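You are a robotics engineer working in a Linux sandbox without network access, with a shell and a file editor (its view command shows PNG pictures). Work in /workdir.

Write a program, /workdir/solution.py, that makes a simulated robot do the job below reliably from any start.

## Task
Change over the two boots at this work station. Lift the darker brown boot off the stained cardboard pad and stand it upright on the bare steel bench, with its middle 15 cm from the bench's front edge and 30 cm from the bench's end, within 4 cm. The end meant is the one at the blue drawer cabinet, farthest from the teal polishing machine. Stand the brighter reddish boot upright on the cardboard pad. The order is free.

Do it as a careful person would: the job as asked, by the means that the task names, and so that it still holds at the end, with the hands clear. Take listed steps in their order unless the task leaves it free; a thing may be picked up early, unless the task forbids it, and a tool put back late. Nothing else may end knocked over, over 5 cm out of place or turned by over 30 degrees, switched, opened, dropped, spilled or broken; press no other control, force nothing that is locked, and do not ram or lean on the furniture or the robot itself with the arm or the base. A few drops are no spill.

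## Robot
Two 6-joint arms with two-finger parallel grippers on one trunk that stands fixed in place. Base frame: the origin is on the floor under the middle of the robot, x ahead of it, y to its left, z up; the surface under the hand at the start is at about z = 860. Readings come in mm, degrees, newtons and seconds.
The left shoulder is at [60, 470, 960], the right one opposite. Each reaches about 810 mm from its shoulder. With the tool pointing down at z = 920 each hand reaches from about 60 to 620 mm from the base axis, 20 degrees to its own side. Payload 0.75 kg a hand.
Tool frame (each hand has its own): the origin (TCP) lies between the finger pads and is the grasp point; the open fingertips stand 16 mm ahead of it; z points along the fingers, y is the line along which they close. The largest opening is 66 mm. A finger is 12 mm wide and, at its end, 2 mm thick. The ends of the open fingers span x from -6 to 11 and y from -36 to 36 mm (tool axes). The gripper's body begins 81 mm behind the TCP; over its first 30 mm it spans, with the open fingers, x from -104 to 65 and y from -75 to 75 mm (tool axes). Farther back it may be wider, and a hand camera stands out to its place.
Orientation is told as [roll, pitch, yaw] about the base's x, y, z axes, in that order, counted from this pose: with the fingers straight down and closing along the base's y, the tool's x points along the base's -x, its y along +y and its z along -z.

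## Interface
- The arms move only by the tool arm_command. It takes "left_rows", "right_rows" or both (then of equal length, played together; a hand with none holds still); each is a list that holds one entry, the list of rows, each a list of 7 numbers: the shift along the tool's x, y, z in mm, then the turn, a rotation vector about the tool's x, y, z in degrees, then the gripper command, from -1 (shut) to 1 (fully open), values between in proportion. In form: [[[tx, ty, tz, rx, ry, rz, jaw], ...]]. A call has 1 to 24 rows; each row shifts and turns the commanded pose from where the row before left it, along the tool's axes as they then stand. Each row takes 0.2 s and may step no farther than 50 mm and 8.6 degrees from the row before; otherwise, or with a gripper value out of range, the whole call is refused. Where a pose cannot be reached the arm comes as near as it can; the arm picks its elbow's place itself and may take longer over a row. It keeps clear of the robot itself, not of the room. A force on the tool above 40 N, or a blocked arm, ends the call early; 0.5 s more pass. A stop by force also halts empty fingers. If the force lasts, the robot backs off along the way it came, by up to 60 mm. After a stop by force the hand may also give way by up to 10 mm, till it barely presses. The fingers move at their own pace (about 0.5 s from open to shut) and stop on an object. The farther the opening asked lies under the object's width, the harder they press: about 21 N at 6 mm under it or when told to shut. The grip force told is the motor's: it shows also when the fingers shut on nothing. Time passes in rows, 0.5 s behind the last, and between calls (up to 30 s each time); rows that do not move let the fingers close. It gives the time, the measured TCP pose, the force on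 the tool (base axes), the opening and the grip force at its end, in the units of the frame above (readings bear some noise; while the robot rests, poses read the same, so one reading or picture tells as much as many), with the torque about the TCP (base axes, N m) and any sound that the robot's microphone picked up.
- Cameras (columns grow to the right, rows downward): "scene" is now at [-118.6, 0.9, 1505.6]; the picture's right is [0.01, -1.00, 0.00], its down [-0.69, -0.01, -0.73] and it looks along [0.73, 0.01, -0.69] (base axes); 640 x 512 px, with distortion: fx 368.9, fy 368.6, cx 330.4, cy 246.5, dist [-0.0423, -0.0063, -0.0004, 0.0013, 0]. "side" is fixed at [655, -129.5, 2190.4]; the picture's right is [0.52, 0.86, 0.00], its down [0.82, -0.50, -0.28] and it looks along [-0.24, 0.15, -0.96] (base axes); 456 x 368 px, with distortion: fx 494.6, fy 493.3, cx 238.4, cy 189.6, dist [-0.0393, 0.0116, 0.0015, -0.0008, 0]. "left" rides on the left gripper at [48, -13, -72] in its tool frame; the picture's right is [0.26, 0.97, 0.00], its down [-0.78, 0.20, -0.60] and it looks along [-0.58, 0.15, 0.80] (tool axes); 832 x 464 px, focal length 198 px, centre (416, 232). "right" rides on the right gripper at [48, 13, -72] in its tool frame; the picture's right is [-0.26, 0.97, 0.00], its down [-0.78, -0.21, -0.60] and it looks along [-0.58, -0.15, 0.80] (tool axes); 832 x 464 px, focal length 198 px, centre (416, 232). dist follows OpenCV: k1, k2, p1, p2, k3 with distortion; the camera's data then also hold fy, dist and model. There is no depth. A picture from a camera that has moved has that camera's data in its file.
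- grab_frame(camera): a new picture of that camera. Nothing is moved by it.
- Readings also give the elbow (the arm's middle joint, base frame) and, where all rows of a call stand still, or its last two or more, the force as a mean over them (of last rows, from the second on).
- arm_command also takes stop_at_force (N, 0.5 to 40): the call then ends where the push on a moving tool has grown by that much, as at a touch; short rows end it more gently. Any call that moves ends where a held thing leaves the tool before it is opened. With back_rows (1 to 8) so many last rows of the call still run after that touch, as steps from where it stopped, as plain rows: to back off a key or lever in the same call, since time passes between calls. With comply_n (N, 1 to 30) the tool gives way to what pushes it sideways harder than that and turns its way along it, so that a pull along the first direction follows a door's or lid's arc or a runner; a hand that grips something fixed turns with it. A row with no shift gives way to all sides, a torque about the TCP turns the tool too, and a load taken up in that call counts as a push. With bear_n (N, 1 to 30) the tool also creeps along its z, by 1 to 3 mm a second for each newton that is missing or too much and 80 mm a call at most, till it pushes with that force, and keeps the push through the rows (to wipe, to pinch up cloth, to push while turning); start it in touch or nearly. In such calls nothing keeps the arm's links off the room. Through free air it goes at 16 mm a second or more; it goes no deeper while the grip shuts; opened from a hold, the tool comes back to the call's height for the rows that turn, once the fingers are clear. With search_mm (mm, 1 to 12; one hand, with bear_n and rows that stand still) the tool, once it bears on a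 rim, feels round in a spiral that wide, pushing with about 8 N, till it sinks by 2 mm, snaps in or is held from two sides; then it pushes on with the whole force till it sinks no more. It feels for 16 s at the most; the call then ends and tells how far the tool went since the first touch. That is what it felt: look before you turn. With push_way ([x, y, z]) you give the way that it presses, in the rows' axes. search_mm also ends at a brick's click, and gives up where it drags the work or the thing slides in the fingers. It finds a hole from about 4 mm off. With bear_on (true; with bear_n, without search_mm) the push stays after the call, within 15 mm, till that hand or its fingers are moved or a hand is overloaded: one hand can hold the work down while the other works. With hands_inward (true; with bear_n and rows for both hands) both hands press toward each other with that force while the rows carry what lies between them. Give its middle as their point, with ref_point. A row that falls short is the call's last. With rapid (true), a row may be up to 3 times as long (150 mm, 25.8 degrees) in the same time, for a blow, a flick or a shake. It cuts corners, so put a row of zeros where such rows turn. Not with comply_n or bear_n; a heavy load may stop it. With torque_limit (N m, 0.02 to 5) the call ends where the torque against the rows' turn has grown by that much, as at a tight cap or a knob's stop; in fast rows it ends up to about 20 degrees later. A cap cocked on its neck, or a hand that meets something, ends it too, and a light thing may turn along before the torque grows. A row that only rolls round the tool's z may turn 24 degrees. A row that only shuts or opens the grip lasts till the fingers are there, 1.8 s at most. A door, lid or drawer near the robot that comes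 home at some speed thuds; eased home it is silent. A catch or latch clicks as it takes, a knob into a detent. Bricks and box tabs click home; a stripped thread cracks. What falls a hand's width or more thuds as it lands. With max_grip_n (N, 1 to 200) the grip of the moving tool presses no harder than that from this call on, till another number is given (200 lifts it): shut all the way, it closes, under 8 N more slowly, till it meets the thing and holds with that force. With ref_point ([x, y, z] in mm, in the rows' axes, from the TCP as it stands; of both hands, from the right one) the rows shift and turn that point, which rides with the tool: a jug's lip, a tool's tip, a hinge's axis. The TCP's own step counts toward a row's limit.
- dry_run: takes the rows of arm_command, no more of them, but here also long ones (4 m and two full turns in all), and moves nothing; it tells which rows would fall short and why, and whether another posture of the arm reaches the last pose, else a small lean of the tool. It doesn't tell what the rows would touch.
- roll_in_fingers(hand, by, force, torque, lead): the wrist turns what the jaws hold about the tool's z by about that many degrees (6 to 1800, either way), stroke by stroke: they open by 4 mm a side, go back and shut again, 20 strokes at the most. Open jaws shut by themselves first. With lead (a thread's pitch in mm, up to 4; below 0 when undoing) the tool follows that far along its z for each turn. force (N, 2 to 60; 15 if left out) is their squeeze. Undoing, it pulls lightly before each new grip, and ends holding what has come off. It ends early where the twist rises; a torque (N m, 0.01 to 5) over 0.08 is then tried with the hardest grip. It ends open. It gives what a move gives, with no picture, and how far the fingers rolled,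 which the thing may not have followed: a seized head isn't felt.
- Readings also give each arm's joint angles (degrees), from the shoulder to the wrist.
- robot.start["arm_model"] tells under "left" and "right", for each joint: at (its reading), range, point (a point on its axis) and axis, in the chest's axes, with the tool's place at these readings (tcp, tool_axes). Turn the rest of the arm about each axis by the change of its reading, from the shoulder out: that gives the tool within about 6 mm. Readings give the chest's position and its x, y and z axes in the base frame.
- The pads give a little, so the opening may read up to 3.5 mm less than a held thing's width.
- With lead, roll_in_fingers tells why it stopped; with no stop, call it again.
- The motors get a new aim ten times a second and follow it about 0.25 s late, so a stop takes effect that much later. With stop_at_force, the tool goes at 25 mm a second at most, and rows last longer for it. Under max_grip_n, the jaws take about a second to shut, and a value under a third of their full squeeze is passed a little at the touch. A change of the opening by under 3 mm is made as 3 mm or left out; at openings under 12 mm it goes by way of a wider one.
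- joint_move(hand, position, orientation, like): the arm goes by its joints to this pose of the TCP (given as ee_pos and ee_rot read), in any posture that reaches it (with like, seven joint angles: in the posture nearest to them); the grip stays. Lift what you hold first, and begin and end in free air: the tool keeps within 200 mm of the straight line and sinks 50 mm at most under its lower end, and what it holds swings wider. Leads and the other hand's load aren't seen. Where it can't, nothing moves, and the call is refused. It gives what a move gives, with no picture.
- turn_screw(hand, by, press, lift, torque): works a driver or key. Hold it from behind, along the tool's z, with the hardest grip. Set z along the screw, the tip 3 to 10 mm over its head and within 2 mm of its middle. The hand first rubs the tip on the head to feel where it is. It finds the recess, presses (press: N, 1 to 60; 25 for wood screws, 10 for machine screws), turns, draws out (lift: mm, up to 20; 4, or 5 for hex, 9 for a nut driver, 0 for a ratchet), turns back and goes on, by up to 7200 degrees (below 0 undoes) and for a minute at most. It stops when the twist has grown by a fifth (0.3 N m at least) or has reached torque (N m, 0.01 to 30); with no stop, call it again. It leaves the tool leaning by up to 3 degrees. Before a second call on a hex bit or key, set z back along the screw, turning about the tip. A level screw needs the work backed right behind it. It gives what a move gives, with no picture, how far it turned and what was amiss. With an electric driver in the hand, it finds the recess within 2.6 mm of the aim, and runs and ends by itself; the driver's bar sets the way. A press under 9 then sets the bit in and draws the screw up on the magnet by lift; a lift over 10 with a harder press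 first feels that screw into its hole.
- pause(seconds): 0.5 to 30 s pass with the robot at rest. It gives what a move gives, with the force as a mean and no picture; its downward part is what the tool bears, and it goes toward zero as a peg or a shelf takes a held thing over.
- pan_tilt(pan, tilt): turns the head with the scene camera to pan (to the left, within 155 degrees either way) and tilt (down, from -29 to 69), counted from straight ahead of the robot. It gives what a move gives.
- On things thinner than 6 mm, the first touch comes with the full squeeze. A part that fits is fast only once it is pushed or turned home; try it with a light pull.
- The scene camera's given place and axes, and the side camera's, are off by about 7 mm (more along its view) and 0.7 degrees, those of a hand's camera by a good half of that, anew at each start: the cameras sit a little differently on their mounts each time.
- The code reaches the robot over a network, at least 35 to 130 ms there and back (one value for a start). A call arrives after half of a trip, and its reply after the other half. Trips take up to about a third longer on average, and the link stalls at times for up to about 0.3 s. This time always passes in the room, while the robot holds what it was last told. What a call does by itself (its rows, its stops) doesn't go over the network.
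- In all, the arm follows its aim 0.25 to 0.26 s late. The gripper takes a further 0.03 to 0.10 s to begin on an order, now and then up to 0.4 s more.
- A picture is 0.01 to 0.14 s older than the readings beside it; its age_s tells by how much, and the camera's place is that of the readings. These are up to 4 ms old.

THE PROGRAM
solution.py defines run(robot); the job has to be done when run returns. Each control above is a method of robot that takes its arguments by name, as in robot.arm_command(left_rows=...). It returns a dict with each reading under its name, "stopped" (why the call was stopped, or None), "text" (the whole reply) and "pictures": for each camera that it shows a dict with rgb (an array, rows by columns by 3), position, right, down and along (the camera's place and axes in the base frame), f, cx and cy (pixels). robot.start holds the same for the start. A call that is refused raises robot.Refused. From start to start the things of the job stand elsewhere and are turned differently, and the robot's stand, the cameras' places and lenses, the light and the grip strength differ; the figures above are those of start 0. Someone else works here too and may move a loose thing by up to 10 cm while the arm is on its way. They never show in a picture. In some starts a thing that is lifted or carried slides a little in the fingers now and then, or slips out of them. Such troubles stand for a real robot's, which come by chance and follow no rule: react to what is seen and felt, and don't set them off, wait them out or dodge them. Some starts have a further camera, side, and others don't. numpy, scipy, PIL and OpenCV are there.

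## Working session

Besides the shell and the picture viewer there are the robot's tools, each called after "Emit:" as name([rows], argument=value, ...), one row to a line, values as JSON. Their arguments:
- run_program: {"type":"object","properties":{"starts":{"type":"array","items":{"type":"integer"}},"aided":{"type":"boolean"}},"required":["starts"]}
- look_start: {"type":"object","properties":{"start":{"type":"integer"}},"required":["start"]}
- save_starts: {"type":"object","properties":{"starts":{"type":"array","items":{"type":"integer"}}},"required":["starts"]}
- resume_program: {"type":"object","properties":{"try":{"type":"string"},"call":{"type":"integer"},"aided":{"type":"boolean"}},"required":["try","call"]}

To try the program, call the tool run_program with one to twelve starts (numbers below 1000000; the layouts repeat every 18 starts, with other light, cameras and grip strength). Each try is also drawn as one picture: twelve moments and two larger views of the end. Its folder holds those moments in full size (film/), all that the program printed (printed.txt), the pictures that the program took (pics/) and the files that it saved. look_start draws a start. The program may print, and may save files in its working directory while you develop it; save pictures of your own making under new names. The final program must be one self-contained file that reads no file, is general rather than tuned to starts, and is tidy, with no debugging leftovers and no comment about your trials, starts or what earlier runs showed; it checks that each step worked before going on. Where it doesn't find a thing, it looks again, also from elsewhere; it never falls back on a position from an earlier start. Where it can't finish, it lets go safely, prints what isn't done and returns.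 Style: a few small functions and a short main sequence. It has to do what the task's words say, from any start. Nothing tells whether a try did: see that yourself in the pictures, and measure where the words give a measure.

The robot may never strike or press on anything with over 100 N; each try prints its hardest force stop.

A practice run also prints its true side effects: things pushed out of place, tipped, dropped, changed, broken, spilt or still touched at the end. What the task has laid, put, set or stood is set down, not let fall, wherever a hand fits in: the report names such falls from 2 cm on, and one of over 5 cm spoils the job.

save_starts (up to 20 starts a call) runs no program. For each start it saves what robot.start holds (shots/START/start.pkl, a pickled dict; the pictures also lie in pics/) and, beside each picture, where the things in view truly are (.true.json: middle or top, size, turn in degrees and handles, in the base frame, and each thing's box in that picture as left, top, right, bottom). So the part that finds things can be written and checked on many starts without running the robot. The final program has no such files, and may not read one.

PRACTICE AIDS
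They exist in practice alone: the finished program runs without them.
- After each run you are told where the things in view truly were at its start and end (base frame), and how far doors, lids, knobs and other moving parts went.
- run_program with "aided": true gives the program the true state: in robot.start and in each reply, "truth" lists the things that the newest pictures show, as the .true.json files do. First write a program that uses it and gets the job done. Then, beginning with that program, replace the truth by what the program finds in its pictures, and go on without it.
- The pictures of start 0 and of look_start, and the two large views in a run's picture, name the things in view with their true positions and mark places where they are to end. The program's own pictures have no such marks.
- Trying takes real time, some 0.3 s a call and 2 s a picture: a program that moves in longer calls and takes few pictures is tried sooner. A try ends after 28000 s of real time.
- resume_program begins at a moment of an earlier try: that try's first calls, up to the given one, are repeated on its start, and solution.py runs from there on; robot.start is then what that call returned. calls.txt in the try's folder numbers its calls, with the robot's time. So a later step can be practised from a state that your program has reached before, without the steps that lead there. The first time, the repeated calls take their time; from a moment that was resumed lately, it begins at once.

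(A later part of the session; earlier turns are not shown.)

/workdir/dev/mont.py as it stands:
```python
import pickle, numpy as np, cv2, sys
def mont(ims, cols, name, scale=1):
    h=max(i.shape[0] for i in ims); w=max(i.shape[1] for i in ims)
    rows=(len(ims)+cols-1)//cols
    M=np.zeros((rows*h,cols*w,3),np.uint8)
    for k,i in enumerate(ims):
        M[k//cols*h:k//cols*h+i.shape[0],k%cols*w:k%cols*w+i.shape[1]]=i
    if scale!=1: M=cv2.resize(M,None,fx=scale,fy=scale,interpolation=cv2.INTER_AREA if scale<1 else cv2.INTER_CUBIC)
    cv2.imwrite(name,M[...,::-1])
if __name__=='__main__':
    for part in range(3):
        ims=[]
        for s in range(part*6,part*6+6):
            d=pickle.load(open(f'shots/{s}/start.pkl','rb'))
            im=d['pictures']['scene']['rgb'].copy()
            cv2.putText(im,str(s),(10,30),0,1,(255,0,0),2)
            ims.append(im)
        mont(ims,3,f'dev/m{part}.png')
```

```bash
cd /workdir && ls -la . dev runs && cat dev/core.py
```

```text
.:
total 44
drwxr-xr-x  7 agent agent  4096 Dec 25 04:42 .
drwxr-xr-x 22 root  root   4096 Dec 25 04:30 ..
drwxr-xr-x  2 agent agent  4096 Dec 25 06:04 dev
drwxr-xr-x  2 agent agent  4096 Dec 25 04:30 pics
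drwxr-xr-x 26 agent agent  4096 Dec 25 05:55 runs
drwxr-xr-x 40 agent agent  4096 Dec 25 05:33 shots
-rw-r--r--  1 agent agent 13409 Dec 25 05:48 solution.py
drwxr-xr-x  3 agent agent  4096 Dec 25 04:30 start0

dev:
total 14464
drwxr-xr-x 2 agent agent    4096 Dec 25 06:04 .
drwxr-xr-x 7 agent agent    4096 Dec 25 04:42 ..
-rw-r--r-- 1 agent agent     743 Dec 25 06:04 P.pkl
-rw-r--r-- 1 agent agent 3557102 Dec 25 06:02 a.png
-rw-r--r-- 1 agent agent 2414044 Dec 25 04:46 b.png
-rw-r--r-- 1 agent agent 1169159 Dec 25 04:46 c.png
-rw-r--r-- 1 agent agent     572 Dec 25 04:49 cam.py
-rw-r--r-- 1 agent agent   12048 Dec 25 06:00 core.py
-rw-r--r-- 1 agent agent   10181 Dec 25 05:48 core_v1.py
-rw-r--r-- 1 agent agent     909 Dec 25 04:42 e1.py
-rw-r--r-- 1 agent agent    1131 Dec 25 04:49 e2.py
-rw-r--r-- 1 agent agent    2696 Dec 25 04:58 e3.py
-rw-r--r-- 1 agent agent    2759 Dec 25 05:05 e4.py
-rw-r--r-- 1 agent agent    1861 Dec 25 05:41 e5.py
-rw-r--r-- 1 agent agent    1617 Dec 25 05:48 e6.py
-rw-r--r-- 1 agent agent    3160 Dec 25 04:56 finger.py
-rw-r--r-- 1 agent agent    2007 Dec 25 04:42 lib0.py
-rw-r--r-- 1 agent agent 2390391 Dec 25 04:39 m0.png
-rw-r--r-- 1 agent agent 2644087 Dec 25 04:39 m1.png
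-rw-r--r-- 1 agent agent 2450247 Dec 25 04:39 m2.png
-rw-r--r-- 1 agent agent     816 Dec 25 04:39 mont.py
-rw-r--r-- 1 agent agent    4527 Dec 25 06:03 refit.py
-rw-r--r-- 1 agent agent    3799 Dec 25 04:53 shape.pkl
-rw-r--r-- 1 agent agent    2338 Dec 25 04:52 shape.py
-rw-r--r-- 1 agent agent    6233 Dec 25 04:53 shapefit.py
-rw-r--r-- 1 agent agent    4545 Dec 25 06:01 survey.py
-rw-r--r-- 1 agent agent     850 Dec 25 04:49 t1.py
-rw-r--r-- 1 agent agent     727 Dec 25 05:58 t10.py
-rw-r--r-- 1 agent agent     841 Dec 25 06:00 t11.py
-rw-r--r-- 1 agent agent     496 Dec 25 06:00 t12.py
-rw-r--r-- 1 agent agent     435 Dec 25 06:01 t13.py
-rw-r--r-- 1 agent agent    1988 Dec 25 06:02 t14.py
-rw-r--r-- 1 agent agent     875 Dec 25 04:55 t2.py
-rw-r--r-- 1 agent agent    1150 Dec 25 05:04 t3.py
-rw-r--r-- 1 agent agent     288 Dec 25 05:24 t4.py
-rw-r--r-- 1 agent agent    1230 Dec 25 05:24 t5.py
-rw-r--r-- 1 agent agent     768 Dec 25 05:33 t6.py
-rw-r--r-- 1 agent agent     237 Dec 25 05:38 t7.py
-rw-r--r-- 1 agent agent     298 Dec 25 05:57 t8.py
-rw-r--r-- 1 agent agent     531 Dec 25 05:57 t9.py
-rw-r--r-- 1 agent agent     907 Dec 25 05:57 util.py

runs:
total 104
drwxr-xr-x 26 agent agent 4096 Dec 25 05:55 .
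drwxr-xr-x  7 agent agent 4096 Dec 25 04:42 ..
drwxr-xr-x  3 agent agent 4096 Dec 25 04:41 002_start9
drwxr-xr-x  4 agent agent 4096 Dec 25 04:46 003_start0
drwxr-xr-x  4 agent agent 4096 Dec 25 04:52 004_start11
drwxr-xr-x  4 agent agent 4096 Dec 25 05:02 005_start3
drwxr-xr-x  4 agent agent 4096 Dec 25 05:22 006_start4
drwxr-xr-x  4 agent agent 4096 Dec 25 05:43 008_start1
drwxr-xr-x  4 agent agent 4096 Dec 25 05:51 009_start18
drwxr-xr-x  4 agent agent 4096 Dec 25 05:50 009_start19
drwxr-xr-x  4 agent agent 4096 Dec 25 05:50 009_start20
drwxr-xr-x  4 agent agent 4096 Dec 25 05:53 009_start21
drwxr-xr-x  4 agent agent 4096 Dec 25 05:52 009_start22
drwxr-xr-x  4 agent agent 4096 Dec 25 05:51 009_start23
drwxr-xr-x  4 agent agent 4096 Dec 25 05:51 009_start24
drwxr-xr-x  4 agent agent 4096 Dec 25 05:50 009_start25
drwxr-xr-x  4 agent agent 4096 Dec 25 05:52 009_start26
drwxr-xr-x  4 agent agent 4096 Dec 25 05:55 010_start27
drwxr-xr-x  4 agent agent 4096 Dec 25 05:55 010_start28
drwxr-xr-x  4 agent agent 4096 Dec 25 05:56 010_start29
drwxr-xr-x  4 agent agent 4096 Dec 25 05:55 010_start30
drwxr-xr-x  4 agent agent 4096 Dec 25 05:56 010_start31
drwxr-xr-x  4 agent agent 4096 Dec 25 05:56 010_start32
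drwxr-xr-x  4 agent agent 4096 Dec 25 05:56 010_start33
drwxr-xr-x  4 agent agent 4096 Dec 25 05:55 010_start34
drwxr-xr-x  4 agent agent 4096 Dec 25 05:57 010_start35
"""Changes over two boots: the dark one to its place on the bench, the reddish one onto the pad.

Lengths are in mm and angles in degrees; a pose is a 4 x 4 matrix in the base frame.
"""
from collections import namedtuple
from itertools import product

import cv2
import numpy as np
from scipy.ndimage import map_coordinates
from scipy.spatial.transform import Rotation

BENCH_Z = 860
PAD_Z = BENCH_Z + 4
EDGE_ROUNDING = 4  # the rounded front edge looks this much nearer than it is

SHOULDERS = {'left': np.array([60.0, 470, 960]), 'right': np.array([60.0, -470, 960])}
ARM_LENGTH, HAND_LENGTH = 606, 200  # shoulder to wrist, wrist to TCP
SHOULDER_PLAY = 0.8  # how far friction holds the shoulder behind its command

# The boot's frame: origin under its middle, x to the toe, z up.
# Level cuts through it: height, back, front, half width at the back and at the front.
BOOT_CUTS = np.array([
    [0, -129, 125, 38, 52], [28, -132, 133, 42, 51], [40, -132, 130, 42, 48],
    [52, -133, 125, 41, 48], [64, -133, 103, 40, 43], [76, -130, 46, 39, 39],
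    [88, -128, 26, 39, 39], [102, -125, 12, 38, 39], [120, -124, 0, 38, 39],
    [142, -125, -6, 38, 39], [167, -129, -6, 38, 38]], float)
# The front of the shaft is pinched: it lies about over the centre of mass.
GRIP = np.array([-8.0, 0.0, 157.0])

Model = namedtuple('Model', 'parts points')  # convex pieces, and points on the surface


# ---------------------------------------------------------------- geometry

def frame(position=(0, 0, 0), turn=(0, 0, 0)):
    pose = np.eye(4)
    pose[:3, :3] = Rotation.from_rotvec(turn, degrees=True).as_matrix()
    pose[:3, 3] = position
    return pose


def upright(x, y, z, yaw):
    return frame((x, y, z), (0, 0, yaw))


def transform(pose, points):
    return np.asarray(points) @ pose[:3, :3].T + pose[:3, 3]


def turn_of(pose):
    return Rotation.from_matrix(pose[:3, :3]).as_rotvec(degrees=True)


def yaw_of(pose):
    return np.degrees(np.arctan2(pose[1, 0], pose[0, 0]))


def wrap(angle, period=360):
    return (angle + period / 2) % period - period / 2


def between(a, b, shares):
    return np.concatenate([a + (b - a) * share for share in shares])


def box(low, high):
    return np.array(list(product(*zip(low, high))), float)


def boot_model():
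    angle = np.linspace(0, 2 * np.pi, 48, endpoint=False)
    angle += 0.2 * np.sin(2 * angle)  # more points along the flat sides
    rings = []
    for z, back, front, back_width, front_width in BOOT_CUTS:
        roundness = 0.6 + 0.33 * min(1, z / 120)
        c, s = (np.sign(v) * abs(v) ** roundness for v in (np.cos(angle), np.sin(angle)))
        u = (c + 1) / 2
        rings.append(np.stack([back + (front - back) * u,
                               s * (back_width + (front_width - back_width) * u), z + 0 * u], 1))
    rings[-1][:, 2] += 2 * c + 6.3 * c ** 2  # the rim rises at the front and back
    pairs = list(zip(rings, rings[1:]))
    tab = box((-134, -8, 160), (-129, 8, 196))
    points = np.vstack([between(a, b, (0, 0.5)) for a, b in pairs]
                       + [rings[-1], between(tab[::2], tab[1::2], (0.4, 0.6, 0.8, 1))])
    arch = (abs(points[:, 0] + 15) < 45) & (points[:, 2] < 52)  # hollow, unlike the convex pieces
    return Model([np.vstack(pair) for pair in pairs] + [tab], points[~arch])


def fingertip_model():
    tip = np.array([[-2.6, 33.1, 16], [7.1, 33.1, 16], [7.1, 34.6, 16], [-2.6, 34.6, 16]])
    root = np.array([[-13.2, 35.8, -15], [13.2, 35.8, -15], [13.2, 48.6, -15], [-13.2, 48.6, -15]])
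    part = np.vstack([tip, root])
    points = np.vstack([between(tip, root, np.linspace(0, 0.85, 12)),
                        between(tip, np.roll(tip, 1, 0), (0.25, 0.5, 0.75))])
    mirror = [1, -1, 1]
    return Model([part, part * mirror], np.vstack([points, points * mirror]))


BOOT = boot_model()
FINGERTIPS = fingertip_model()


# ---------------------------------------------------------------- pictures

def sample(image, pixels):
    return map_coordinates(image, [pixels[..., 1], pixels[..., 0]], order=1)


def camera_pose(picture):
    pose = frame(picture['position'])
    pose[:3, :3] = Rotation.from_matrix(
        np.array([picture['right'], picture['down'], picture['along']]).T).as_matrix()
    return pose


class View:
    """A picture freed of lens distortion, colour cast and exposure."""

    def __init__(self, picture):
        self.pose = camera_pose(picture)
        self.focal = np.array([picture['f'], picture.get('fy') or picture['f']])
        self.centre = np.array([picture['cx'], picture['cy']])
        rgb = np.ascontiguousarray(picture['rgb'])
        if picture.get('dist') is not None:
            lens = np.diag([*self.focal, 1.0])
            lens[:2, 2] = self.centre
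            rgb = cv2.undistort(rgb, lens, np.array(picture['dist'], float))
        green = rgb[..., 1]
        low, high = np.percentile(green, [65, 95])
        white = np.median(rgb[(green >= low) & (green <= high)], axis=0)
        self.rgb = cv2.GaussianBlur((rgb / white).astype(np.float32), (0, 0), 0.7)
        self.light = np.clip(self.rgb[..., 1], 0.1, 0.55)

    def project(self, points):
        local = (points - self.pose[:3, 3]) @ self.pose[:3, :3]
        return local[..., :2] / np.maximum(local[..., 2:], 5) * self.focal + self.centre

    def cover(self, parts, pose=np.eye(4), margin=0):
        """The pixels that these convex pieces cover."""
        mask = np.zeros(self.light.shape, np.uint8)
        for part in parts:
            corners = np.round(16 * self.project(transform(pose, part))).astype(np.int32)
            cv2.fillConvexPoly(mask, cv2.convexHull(corners), 1, shift=4)
        return cv2.dilate(mask, np.ones((2 * margin + 1,) * 2, np.uint8))


def match_outline(view, model, pose, free, reach):
    """Pairs the model's outline with dark-to-light edges of the picture.

    Gives the model's points, their edges, the outward normals and the number of points tried.
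    """
    mask = cv2.GaussianBlur(view.cover(model.parts, pose).astype(np.float32), (0, 0), 1.2)
    pixels = view.project(transform(pose, model.points))
    visible = (sample(mask, pixels) < 0.78) & (sample(free, pixels) > 0.99)
    points, pixels = model.points[visible], pixels[visible]
    normals = np.stack([sample(mask, pixels - d) - sample(mask, pixels + d) for d in np.eye(2)], 1)
    normals /= np.linalg.norm(normals, axis=1, keepdims=True) + 1e-9
    offsets = np.arange(-reach, reach + 0.1, 0.25)
    line = pixels[:, None] + offsets[:, None] * normals[:, None]
    step = 1.25 * normals[:, None]
    rise = sample(view.light, line + step) - sample(view.light, line - step)
    rise *= sample(free, line) > 0.99
    best = rise.argmax(1)
    found = (rise.max(1) > 0.1) & (best > 0) & (best < len(offsets) - 1)
    edges = line[np.arange(len(best)), best]
    return points[found], edges[found], normals[found], len(points)


def fit_outline(view, model, guess, pivot, spread, reaches, hidden=None):
    """Moves the model from the guess, about its pivot, till its outline lies on the picture's.

    spread is how far the guess may be off, in three shifts and three turns.
    Gives the pose and the share of the visible outline that fits.
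    """
    free = np.zeros(view.light.shape, np.float32)
    free[3:-3, 3:-3] = 1
    if hidden is not None:
        free[hidden > 0] = 0

    def posed(change):
        return guess @ frame(pivot + change[:3] * spread[:3], change[3:] * spread[3:]) @ frame(-pivot)

    def misses(change):
        return ((view.project(transform(posed(change), points)) - edges) * normals).sum(1)

    change, spread = np.zeros(6), np.array(spread, float)
    for reach in reaches:
        points, edges, normals, tried = match_outline(view, model, posed(change), free, reach)
        for _ in range(4):
            miss = misses(change)
            slope = np.stack([(misses(change + d) - miss) * 1e3 for d in np.eye(6) / 1e3], 1)
            scale = max(1, reach / 4)
            weighted = slope.T / (scale ** 2 + miss ** 2)
            change -= np.linalg.solve(weighted @ slope + np.eye(6), weighted @ miss + change)
    return posed(change), np.sum(abs(misses(change)) < 1.5) / max(tried, 30)


# ---------------------------------------------------------------- arms

def tool_pose(reading, hand):
    pose = frame(reading[hand + '_ee_pos'])
    pose[:3, :3] = Rotation.from_euler('xyz', reading[hand + '_ee_rot'], degrees=True).as_matrix()
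    return pose @ frame(turn=(0, 180, 0))


def finger_parts(opening):
    part = np.array([[-3, 0, 16], [7, 0, 16], [7, 2, 16], [-3, 2, 16],
                     [-22, 0, -60], [22, 0, -60], [19, 42, -45], [-22, 42, -45]]) + [0, opening / 2, 0]
    return [part, part * [1, -1, 1]]


def posture(hand, tool):
    """For tool poses: the wrist's distance and bearing from the shoulder, and its elevation."""
    wrist = tool[..., :3, 3] - HAND_LENGTH * tool[..., :3, 2] - SHOULDERS[hand]
    span = np.linalg.norm(wrist, axis=-1)
    bearing = np.arctan2(wrist[..., 1], wrist[..., 0])
    return span, bearing, np.arcsin(wrist[..., 2] / span), np.arccos(np.minimum(span / ARM_LENGTH, 1))


class Arm:
    def __init__(self, robot, hand):
        self.robot, self.hand = robot, hand
        self.reading = robot.start
        self.jaw = 1.0
        self.rising = 0.0  # the side of its friction that the shoulder is on, -1 to 1
        self.mount = np.linalg.inv(self.pose) @ camera_pose(robot.start['pictures'][hand])
        self.mount_error = np.eye(4)

    @property
    def pose(self):
        return tool_pose(self.reading, self.hand)

    @property
    def opening(self):
        return self.reading[self.hand + '_grip_width']

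    def send(self, rows):
        for first in range(0, len(rows), 24):
            self.reading = self.robot.arm_command(**{self.hand + '_rows': [rows[first:first + 24]]})
            if self.reading['stopped']:
                return False
        return True

    def move(self, target, step=28, turn_step=6.5):
        """Goes straight from the measured pose, so that the sag is made up for."""
        start = last = self.pose
        shift, turn = target[:3, 3] - start[:3, 3], turn_of(np.linalg.inv(start) @ target)
        count = int(max(np.linalg.norm(shift) / step, np.linalg.norm(turn) / turn_step)) + 1
        shoulder, rising, rows = SHOULDERS[self.hand], self.rising, []
        pitch = sum(posture(self.hand, start)[2:])
        for share in np.arange(1, count + 1) / count:
            pose = frame(share * shift) @ start @ frame(turn=share * turn)
            _, bearing, elevation, fold = posture(self.hand, pose)
            self.rising = np.clip(self.rising + 2 * np.degrees(elevation + fold - pitch), -1, 1)
            pitch = elevation + fold
            swing = SHOULDER_PLAY * (self.rising - rising) * np.array([np.sin(bearing), -np.cos(bearing), 0])
            aim = frame(shoulder, swing) @ frame(-shoulder) @ pose
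            row, last = np.linalg.inv(last) @ aim, aim
            rows.append([*row[:3, 3].tolist(), *turn_of(row).tolist(), self.jaw])
        return self.send(rows)

    def grip(self, jaw):
        self.jaw = jaw
        return self.send([[0, 0, 0, 0, 0, 0, jaw]] * 2)

    def park(self):
        height = self.pose[2, 3]
        if height < 1100:
            self.move(frame((0, 0, 1120 - height)) @ self.pose)
        target = frame((400, SHOULDERS[self.hand][1], 1170), (0, 120, 0))
        if np.linalg.norm(target[:3, 3] - self.pose[:3, 3]) > 50:
            self.move(target)

    def look(self):
        """The hand camera's view and the tool's pose at that moment."""
        view = View(self.robot.grab_frame(camera=self.hand)['pictures'][self.hand])
        tool = view.pose @ np.linalg.inv(self.mount)
        view.pose = tool @ self.mount_error @ self.mount
        return view, tool

    def calibrate(self):
        view, tool = self.look()
        seen, share = fit_outline(view, FINGERTIPS, tool, np.zeros(3), (5, 5, 5, 0, 0, 0), (20, 14, 9, 5, 3, 3))
        self.mount_error = np.linalg.inv(seen) @ tool
        return share
```

```bash
cd /workdir && cat dev/survey.py && cat dev/e6.py && cat dev/util.py && cat dev/t14.py
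```

```text
# ---------------------------------------------------------------- the survey

def top_view(view, xs, ys):
    """The picture as it lies on the bench top: rows along xs, columns along ys."""
    ground = np.stack(np.broadcast_arrays(xs[:, None], ys, BENCH_Z), -1)
    pixels = view.project(ground).astype(np.float32)
    return cv2.remap(view.rgb, pixels, None, cv2.INTER_LINEAR)


def fit_standing(view, guess, hidden, reaches=(8, 6, 4, 3, 2)):
    """Fits an upright boot, and slides it along the line of sight onto the bench."""
    boot, share = fit_outline(view, BOOT, guess, np.zeros(3), (20, 20, 12, 0, 0, 15), reaches, hidden)
    sight = boot[:3, 3] - view.pose[:3, 3]
    return frame(sight * (BENCH_Z - boot[2, 3]) / sight[2]) @ boot, share


def find_boot(view, hidden):
    """Tries the boot's shape all over the bench, and fits it where it covers the most leather."""
    red, green, _ = np.moveaxis(view.rgb, 2, 0)
    evidence = (green < 0.5) * (1.0 + (red > 1.3 * green))
    evidence = cv2.GaussianBlur(np.where(hidden, 0.7, evidence), (0, 0), 1.5)
    places = np.array(list(product(range(250, 800, 15), range(-500, 650, 15), [BENCH_Z])))
    fits = []
    for yaw in range(0, 360, 20):
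        shape = transform(upright(0, 0, 0, yaw), BOOT.points[::11] * [0.95, 0.85, 1])
        score = sample(evidence, view.project(places[:, None] + shape)).mean(1)
        if score.max() > 0.9:
            fits.append(fit_standing(view, upright(*places[score.argmax()], yaw), hidden))
    return max(fits, key=lambda fit: fit[1], default=(None, 0))


def find_boots(view):
    """The poses of the dark and of the reddish boot, or None."""
    nothing = np.zeros(view.light.shape, np.uint8)
    first, _ = find_boot(view, nothing)
    if first is None:
        return None
    second, _ = find_boot(view, view.cover(BOOT.parts, first, 2))
    if second is None:
        return None
    found = []
    for boot, other in ((first, second), (second, first)):
        hidden = view.cover(BOOT.parts, other, 2)
        boot, share = fit_standing(view, boot, hidden)
        colours = view.rgb[view.cover(BOOT.parts, boot) > hidden]
        found.append((np.percentile(colours[:, 0] - colours[:, 1], 75), share, boot))
    return sorted(found, key=lambda entry: entry[0])


def find_pad(view):
    """The pad's pose, x along its length, and its half length and half width, or None."""
    xs, ys = np.arange(200, 900, 2.0), np.arange(-500, 800, 2.0)
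    red, green, blue = np.moveaxis(top_view(view, xs, ys), 2, 0)
    tan = ((green > 0.6) & (blue < 0.87 * green) & (red < 1.25 * green)).astype(np.uint8)
    count, labels, stats, _ = cv2.connectedComponentsWithStats(cv2.morphologyEx(tan, cv2.MORPH_OPEN, np.ones((3, 3))))
    pieces = [label for label in range(1, count) if stats[label, cv2.CC_STAT_AREA] > 400]
    if not pieces:
        return None
    rows, columns = np.nonzero(np.isin(labels, pieces))
    (x, y), size, yaw = cv2.minAreaRect(np.float32([xs[rows], ys[columns]]).T)
    return upright(x, y, PAD_Z, yaw + 90 * (size[1] > size[0])), np.sort(size)[::-1] / 2


def find_edge(view, image, origin, way, half_length):
    """The first straight line, going from origin in about that way, at which the image darkens.

    Gives a pose on the line with x along the way, or None.
    """
    steps = np.arange(0, 640, 2.0)
    grid = np.stack(np.broadcast_arrays(steps[:, None], np.linspace(-half_length, half_length, 60), 0), -1)
    lines = []
    for yaw in np.arange(way - 10, way + 10.1, 0.25):
        axes = upright(*origin, BENCH_Z, yaw)
        level = sample(image, view.project(transform(axes, grid)))
        drop = np.median(level[:-4] - level[4:], axis=1)
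        first = np.argmax(drop > 0.15)
        peak = first + np.argmax(drop[first:first + 6])
        lines.append((drop[peak], axes @ frame((steps[peak + 2], 0, 0))))
    drop, line = max(lines, key=lambda line: line[0])
    return line if drop > 0.15 else None


def find_bench(view):
    """The bench's frame, or None: origin at its front corner by the blue cabinet, y along its front."""
    red, green, blue = np.moveaxis(view.rgb, 2, 0)
    front = find_edge(view, green, (700, -100), 180, 300)
    if front is None:
        return None
    front = front @ frame((-EDGE_ROUNDING, 0, 0), (0, 0, 180))
    unblue = np.minimum(red / (blue + 0.01), 0.95)
    end = find_edge(view, unblue, transform(front, (200, 0, 0))[:2], yaw_of(front) - 90, 130)
    if end is None:
        return None
    return front @ frame((0, (np.linalg.inv(front) @ end)[1, 3], 0))
import pickle
np.set_printoptions(precision=1, suppress=True, linewidth=200)
LOG=[]
def hold(side,tilt): return frame(GRIP,(0,-10,0))@frame(turn=(0,0,90*side))@frame(turn=(0,180-tilt,0))
def scene(robot,tag):
    r=robot.grab_frame(camera='scene'); LOG.append((tag,r['pictures']['scene'],r['truth']))
    T={t['name'][:4]:t for t in r['truth'] if 'centre' in t}
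    print(tag,[(k,T[k]['centre'][:2],T[k]['yaw']) for k in ('dark','redd','stai') if k in T]); return T
def hand(a,tag,target):
    r=a.robot.grab_frame(camera=a.hand); LOG.append((tag,r['pictures'][a.hand],r['truth']))
    if target is not None: print('  ',tag,'err',a.pose[:3,3]-target[:3,3],turn_of(a.pose@np.linalg.inv(target)),'span %.0f'%posture(a.hand,a.pose)[0])
def run(robot):
    L,R=Arm(robot,'left'),Arm(robot,'right')
    LOG.append(('mount',L.mount,R.mount))
    L.park(); R.park(); hand(L,'calL',None); hand(R,'calR',None)
    robot.pan_tilt(pan=0,tilt=45); T=scene(robot,'survey')
    for name,tilt in (('dark',45 if T['dark']['centre'][0]>600 else 35),('redd',25)):
        t=T[name]; boot=upright(*t['centre'][:2],t['foot_top_z'][0],t['yaw']); side=-1 if t['yaw']>0 else 1
        V=boot@frame((0,-side*160*np.tan(np.radians(tilt)),105))@hold(side,tilt)
        L.move(V); hand(L,name+'V',V); T=scene(robot,name+'V')
        t=T.get(name,t); boot=upright(*t['centre'][:2],t['foot_top_z'][0],t['yaw'])
        N=frame((0,0,38))@boot@hold(side,tilt)@frame((0,0,-30))
        L.move(N); hand(L,name+'N',N); T2=scene(robot,name+'N'); T.update(T2)
        L.move(V)
    L.park(); scene(robot,'end')
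    pickle.dump(LOG,open('log.pkl','wb'))
import json, cv2, numpy as np, sys, glob, pickle
sys.path.insert(0,'/workdir/dev')
from mont import mont
np.set_printoptions(precision=1, suppress=True, linewidth=200)
def pic(path):
    p=json.load(open(path[:-4]+'.json')); p={k:(np.array(v) if isinstance(v,list) else v) for k,v in p.items()}
    p['rgb']=cv2.imread(path)[...,::-1].copy(); return p
def show_view(v,gain=170): return np.clip(np.sqrt(np.clip(v.rgb,0,9))*gain,0,255).astype(np.uint8).copy()
def outline(im,mask,col):
    cs,_=cv2.findContours(mask,cv2.RETR_LIST,cv2.CHAIN_APPROX_NONE); cv2.drawContours(im,cs,-1,col,1)
def logs(pattern='runs/0[01][09]_start*/log.pkl'):
    out={}
    for f in sorted(glob.glob(pattern),key=lambda f:int(f.split('start')[1].split('/')[0])):
        out[int(f.split('start')[1].split('/')[0])]=pickle.load(open(f,'rb'))
    return out
def tru(truth): return {t['name'][:4]:t for t in truth if 'centre' in t}
import time
from util import *
exec(open('dev/core.py').read()+open('dev/survey.py').read())
ims=[]
rng=np.random.default_rng(1)
for s,L in logs().items():
    D={}
    for l in L: D.setdefault(l[0],[]).append(l[1:])
    mount=D['mount'][0][0]
    v=View(D['calL'][0][0]); tool=v.pose@np.linalg.inv(mount)
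    seen,sh=fit_outline(v,FINGERTIPS,tool,np.zeros(3),(5,5,5,0,0,0),(20,14,9,5,3,3)); err=np.linalg.inv(seen)@tool
    v=View(D['calR'][0][0]); tool=v.pose@np.linalg.inv(D['mount'][0][1])
    _,shR=fit_outline(v,FINGERTIPS,tool,np.zeros(3),(5,5,5,0,0,0),(20,14,9,5,3,3))
    print(s,'calib %.2f %.2f'%(sh,shR),err[:3,3])
    for n,o in (('dark','redd'),('redd','dark')):
        T=tru(D[n+'V'][1][1]); mk=lambda t: upright(*t['centre'][:2],t['foot_top_z'][0],t['yaw'])
        true,other=mk(T[n]),mk(T[o])
        v=View(D[n+'V'][0][0]); tool=v.pose@np.linalg.inv(mount); v.pose=tool@err@mount
        hid=v.cover(finger_parts(66),tool,3); t0=time.time()
        off=frame([*rng.uniform(-40,40,2),0]); fits=[]
        for dx,dy in product((-30,0,30),repeat=2):
            sft=frame((dx,dy,0))@off
            fits.append(fit_outline(v,BOOT,sft@true,GRIP,(12,12,8,3,3,5),(25,18,12,8,5,3,3),hid))
        b,sh=max(fits,key=lambda f:f[1])
        print('   ',n,'V %.2f'%sh,np.array([f[1]*10 for f in fits]).round().astype(int),transform(b,GRIP)-transform(true,GRIP),turn_of(np.linalg.inv(true)@b),'%.1fs'%(time.time()-t0),end='')
        im=show_view(v,210); outline(im,v.cover(BOOT.parts,b),(0,255,0)); ims.append(im[:260,170:670])
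        v=View(D[n+'N'][0][0]); tool=v.pose@np.linalg.inv(mount); v.pose=tool@err@mount
        hid=v.cover(finger_parts(66),tool,3)
        b2,sh=fit_outline(v,BOOT,b,GRIP,(6,6,6,1.5,1.5,1.5),(25,18,12,8,5,3,3),hid)
        print('  N %.2f'%sh,transform(np.linalg.inv(b)@b2,GRIP)-GRIP,turn_of(np.linalg.inv(b)@b2))
        im=show_view(v,210); outline(im,v.cover(BOOT.parts,b2),(0,255,0)); ims.append(im[:260,120:620])
mont(ims[:24],4,'dev/a.png',1)
```

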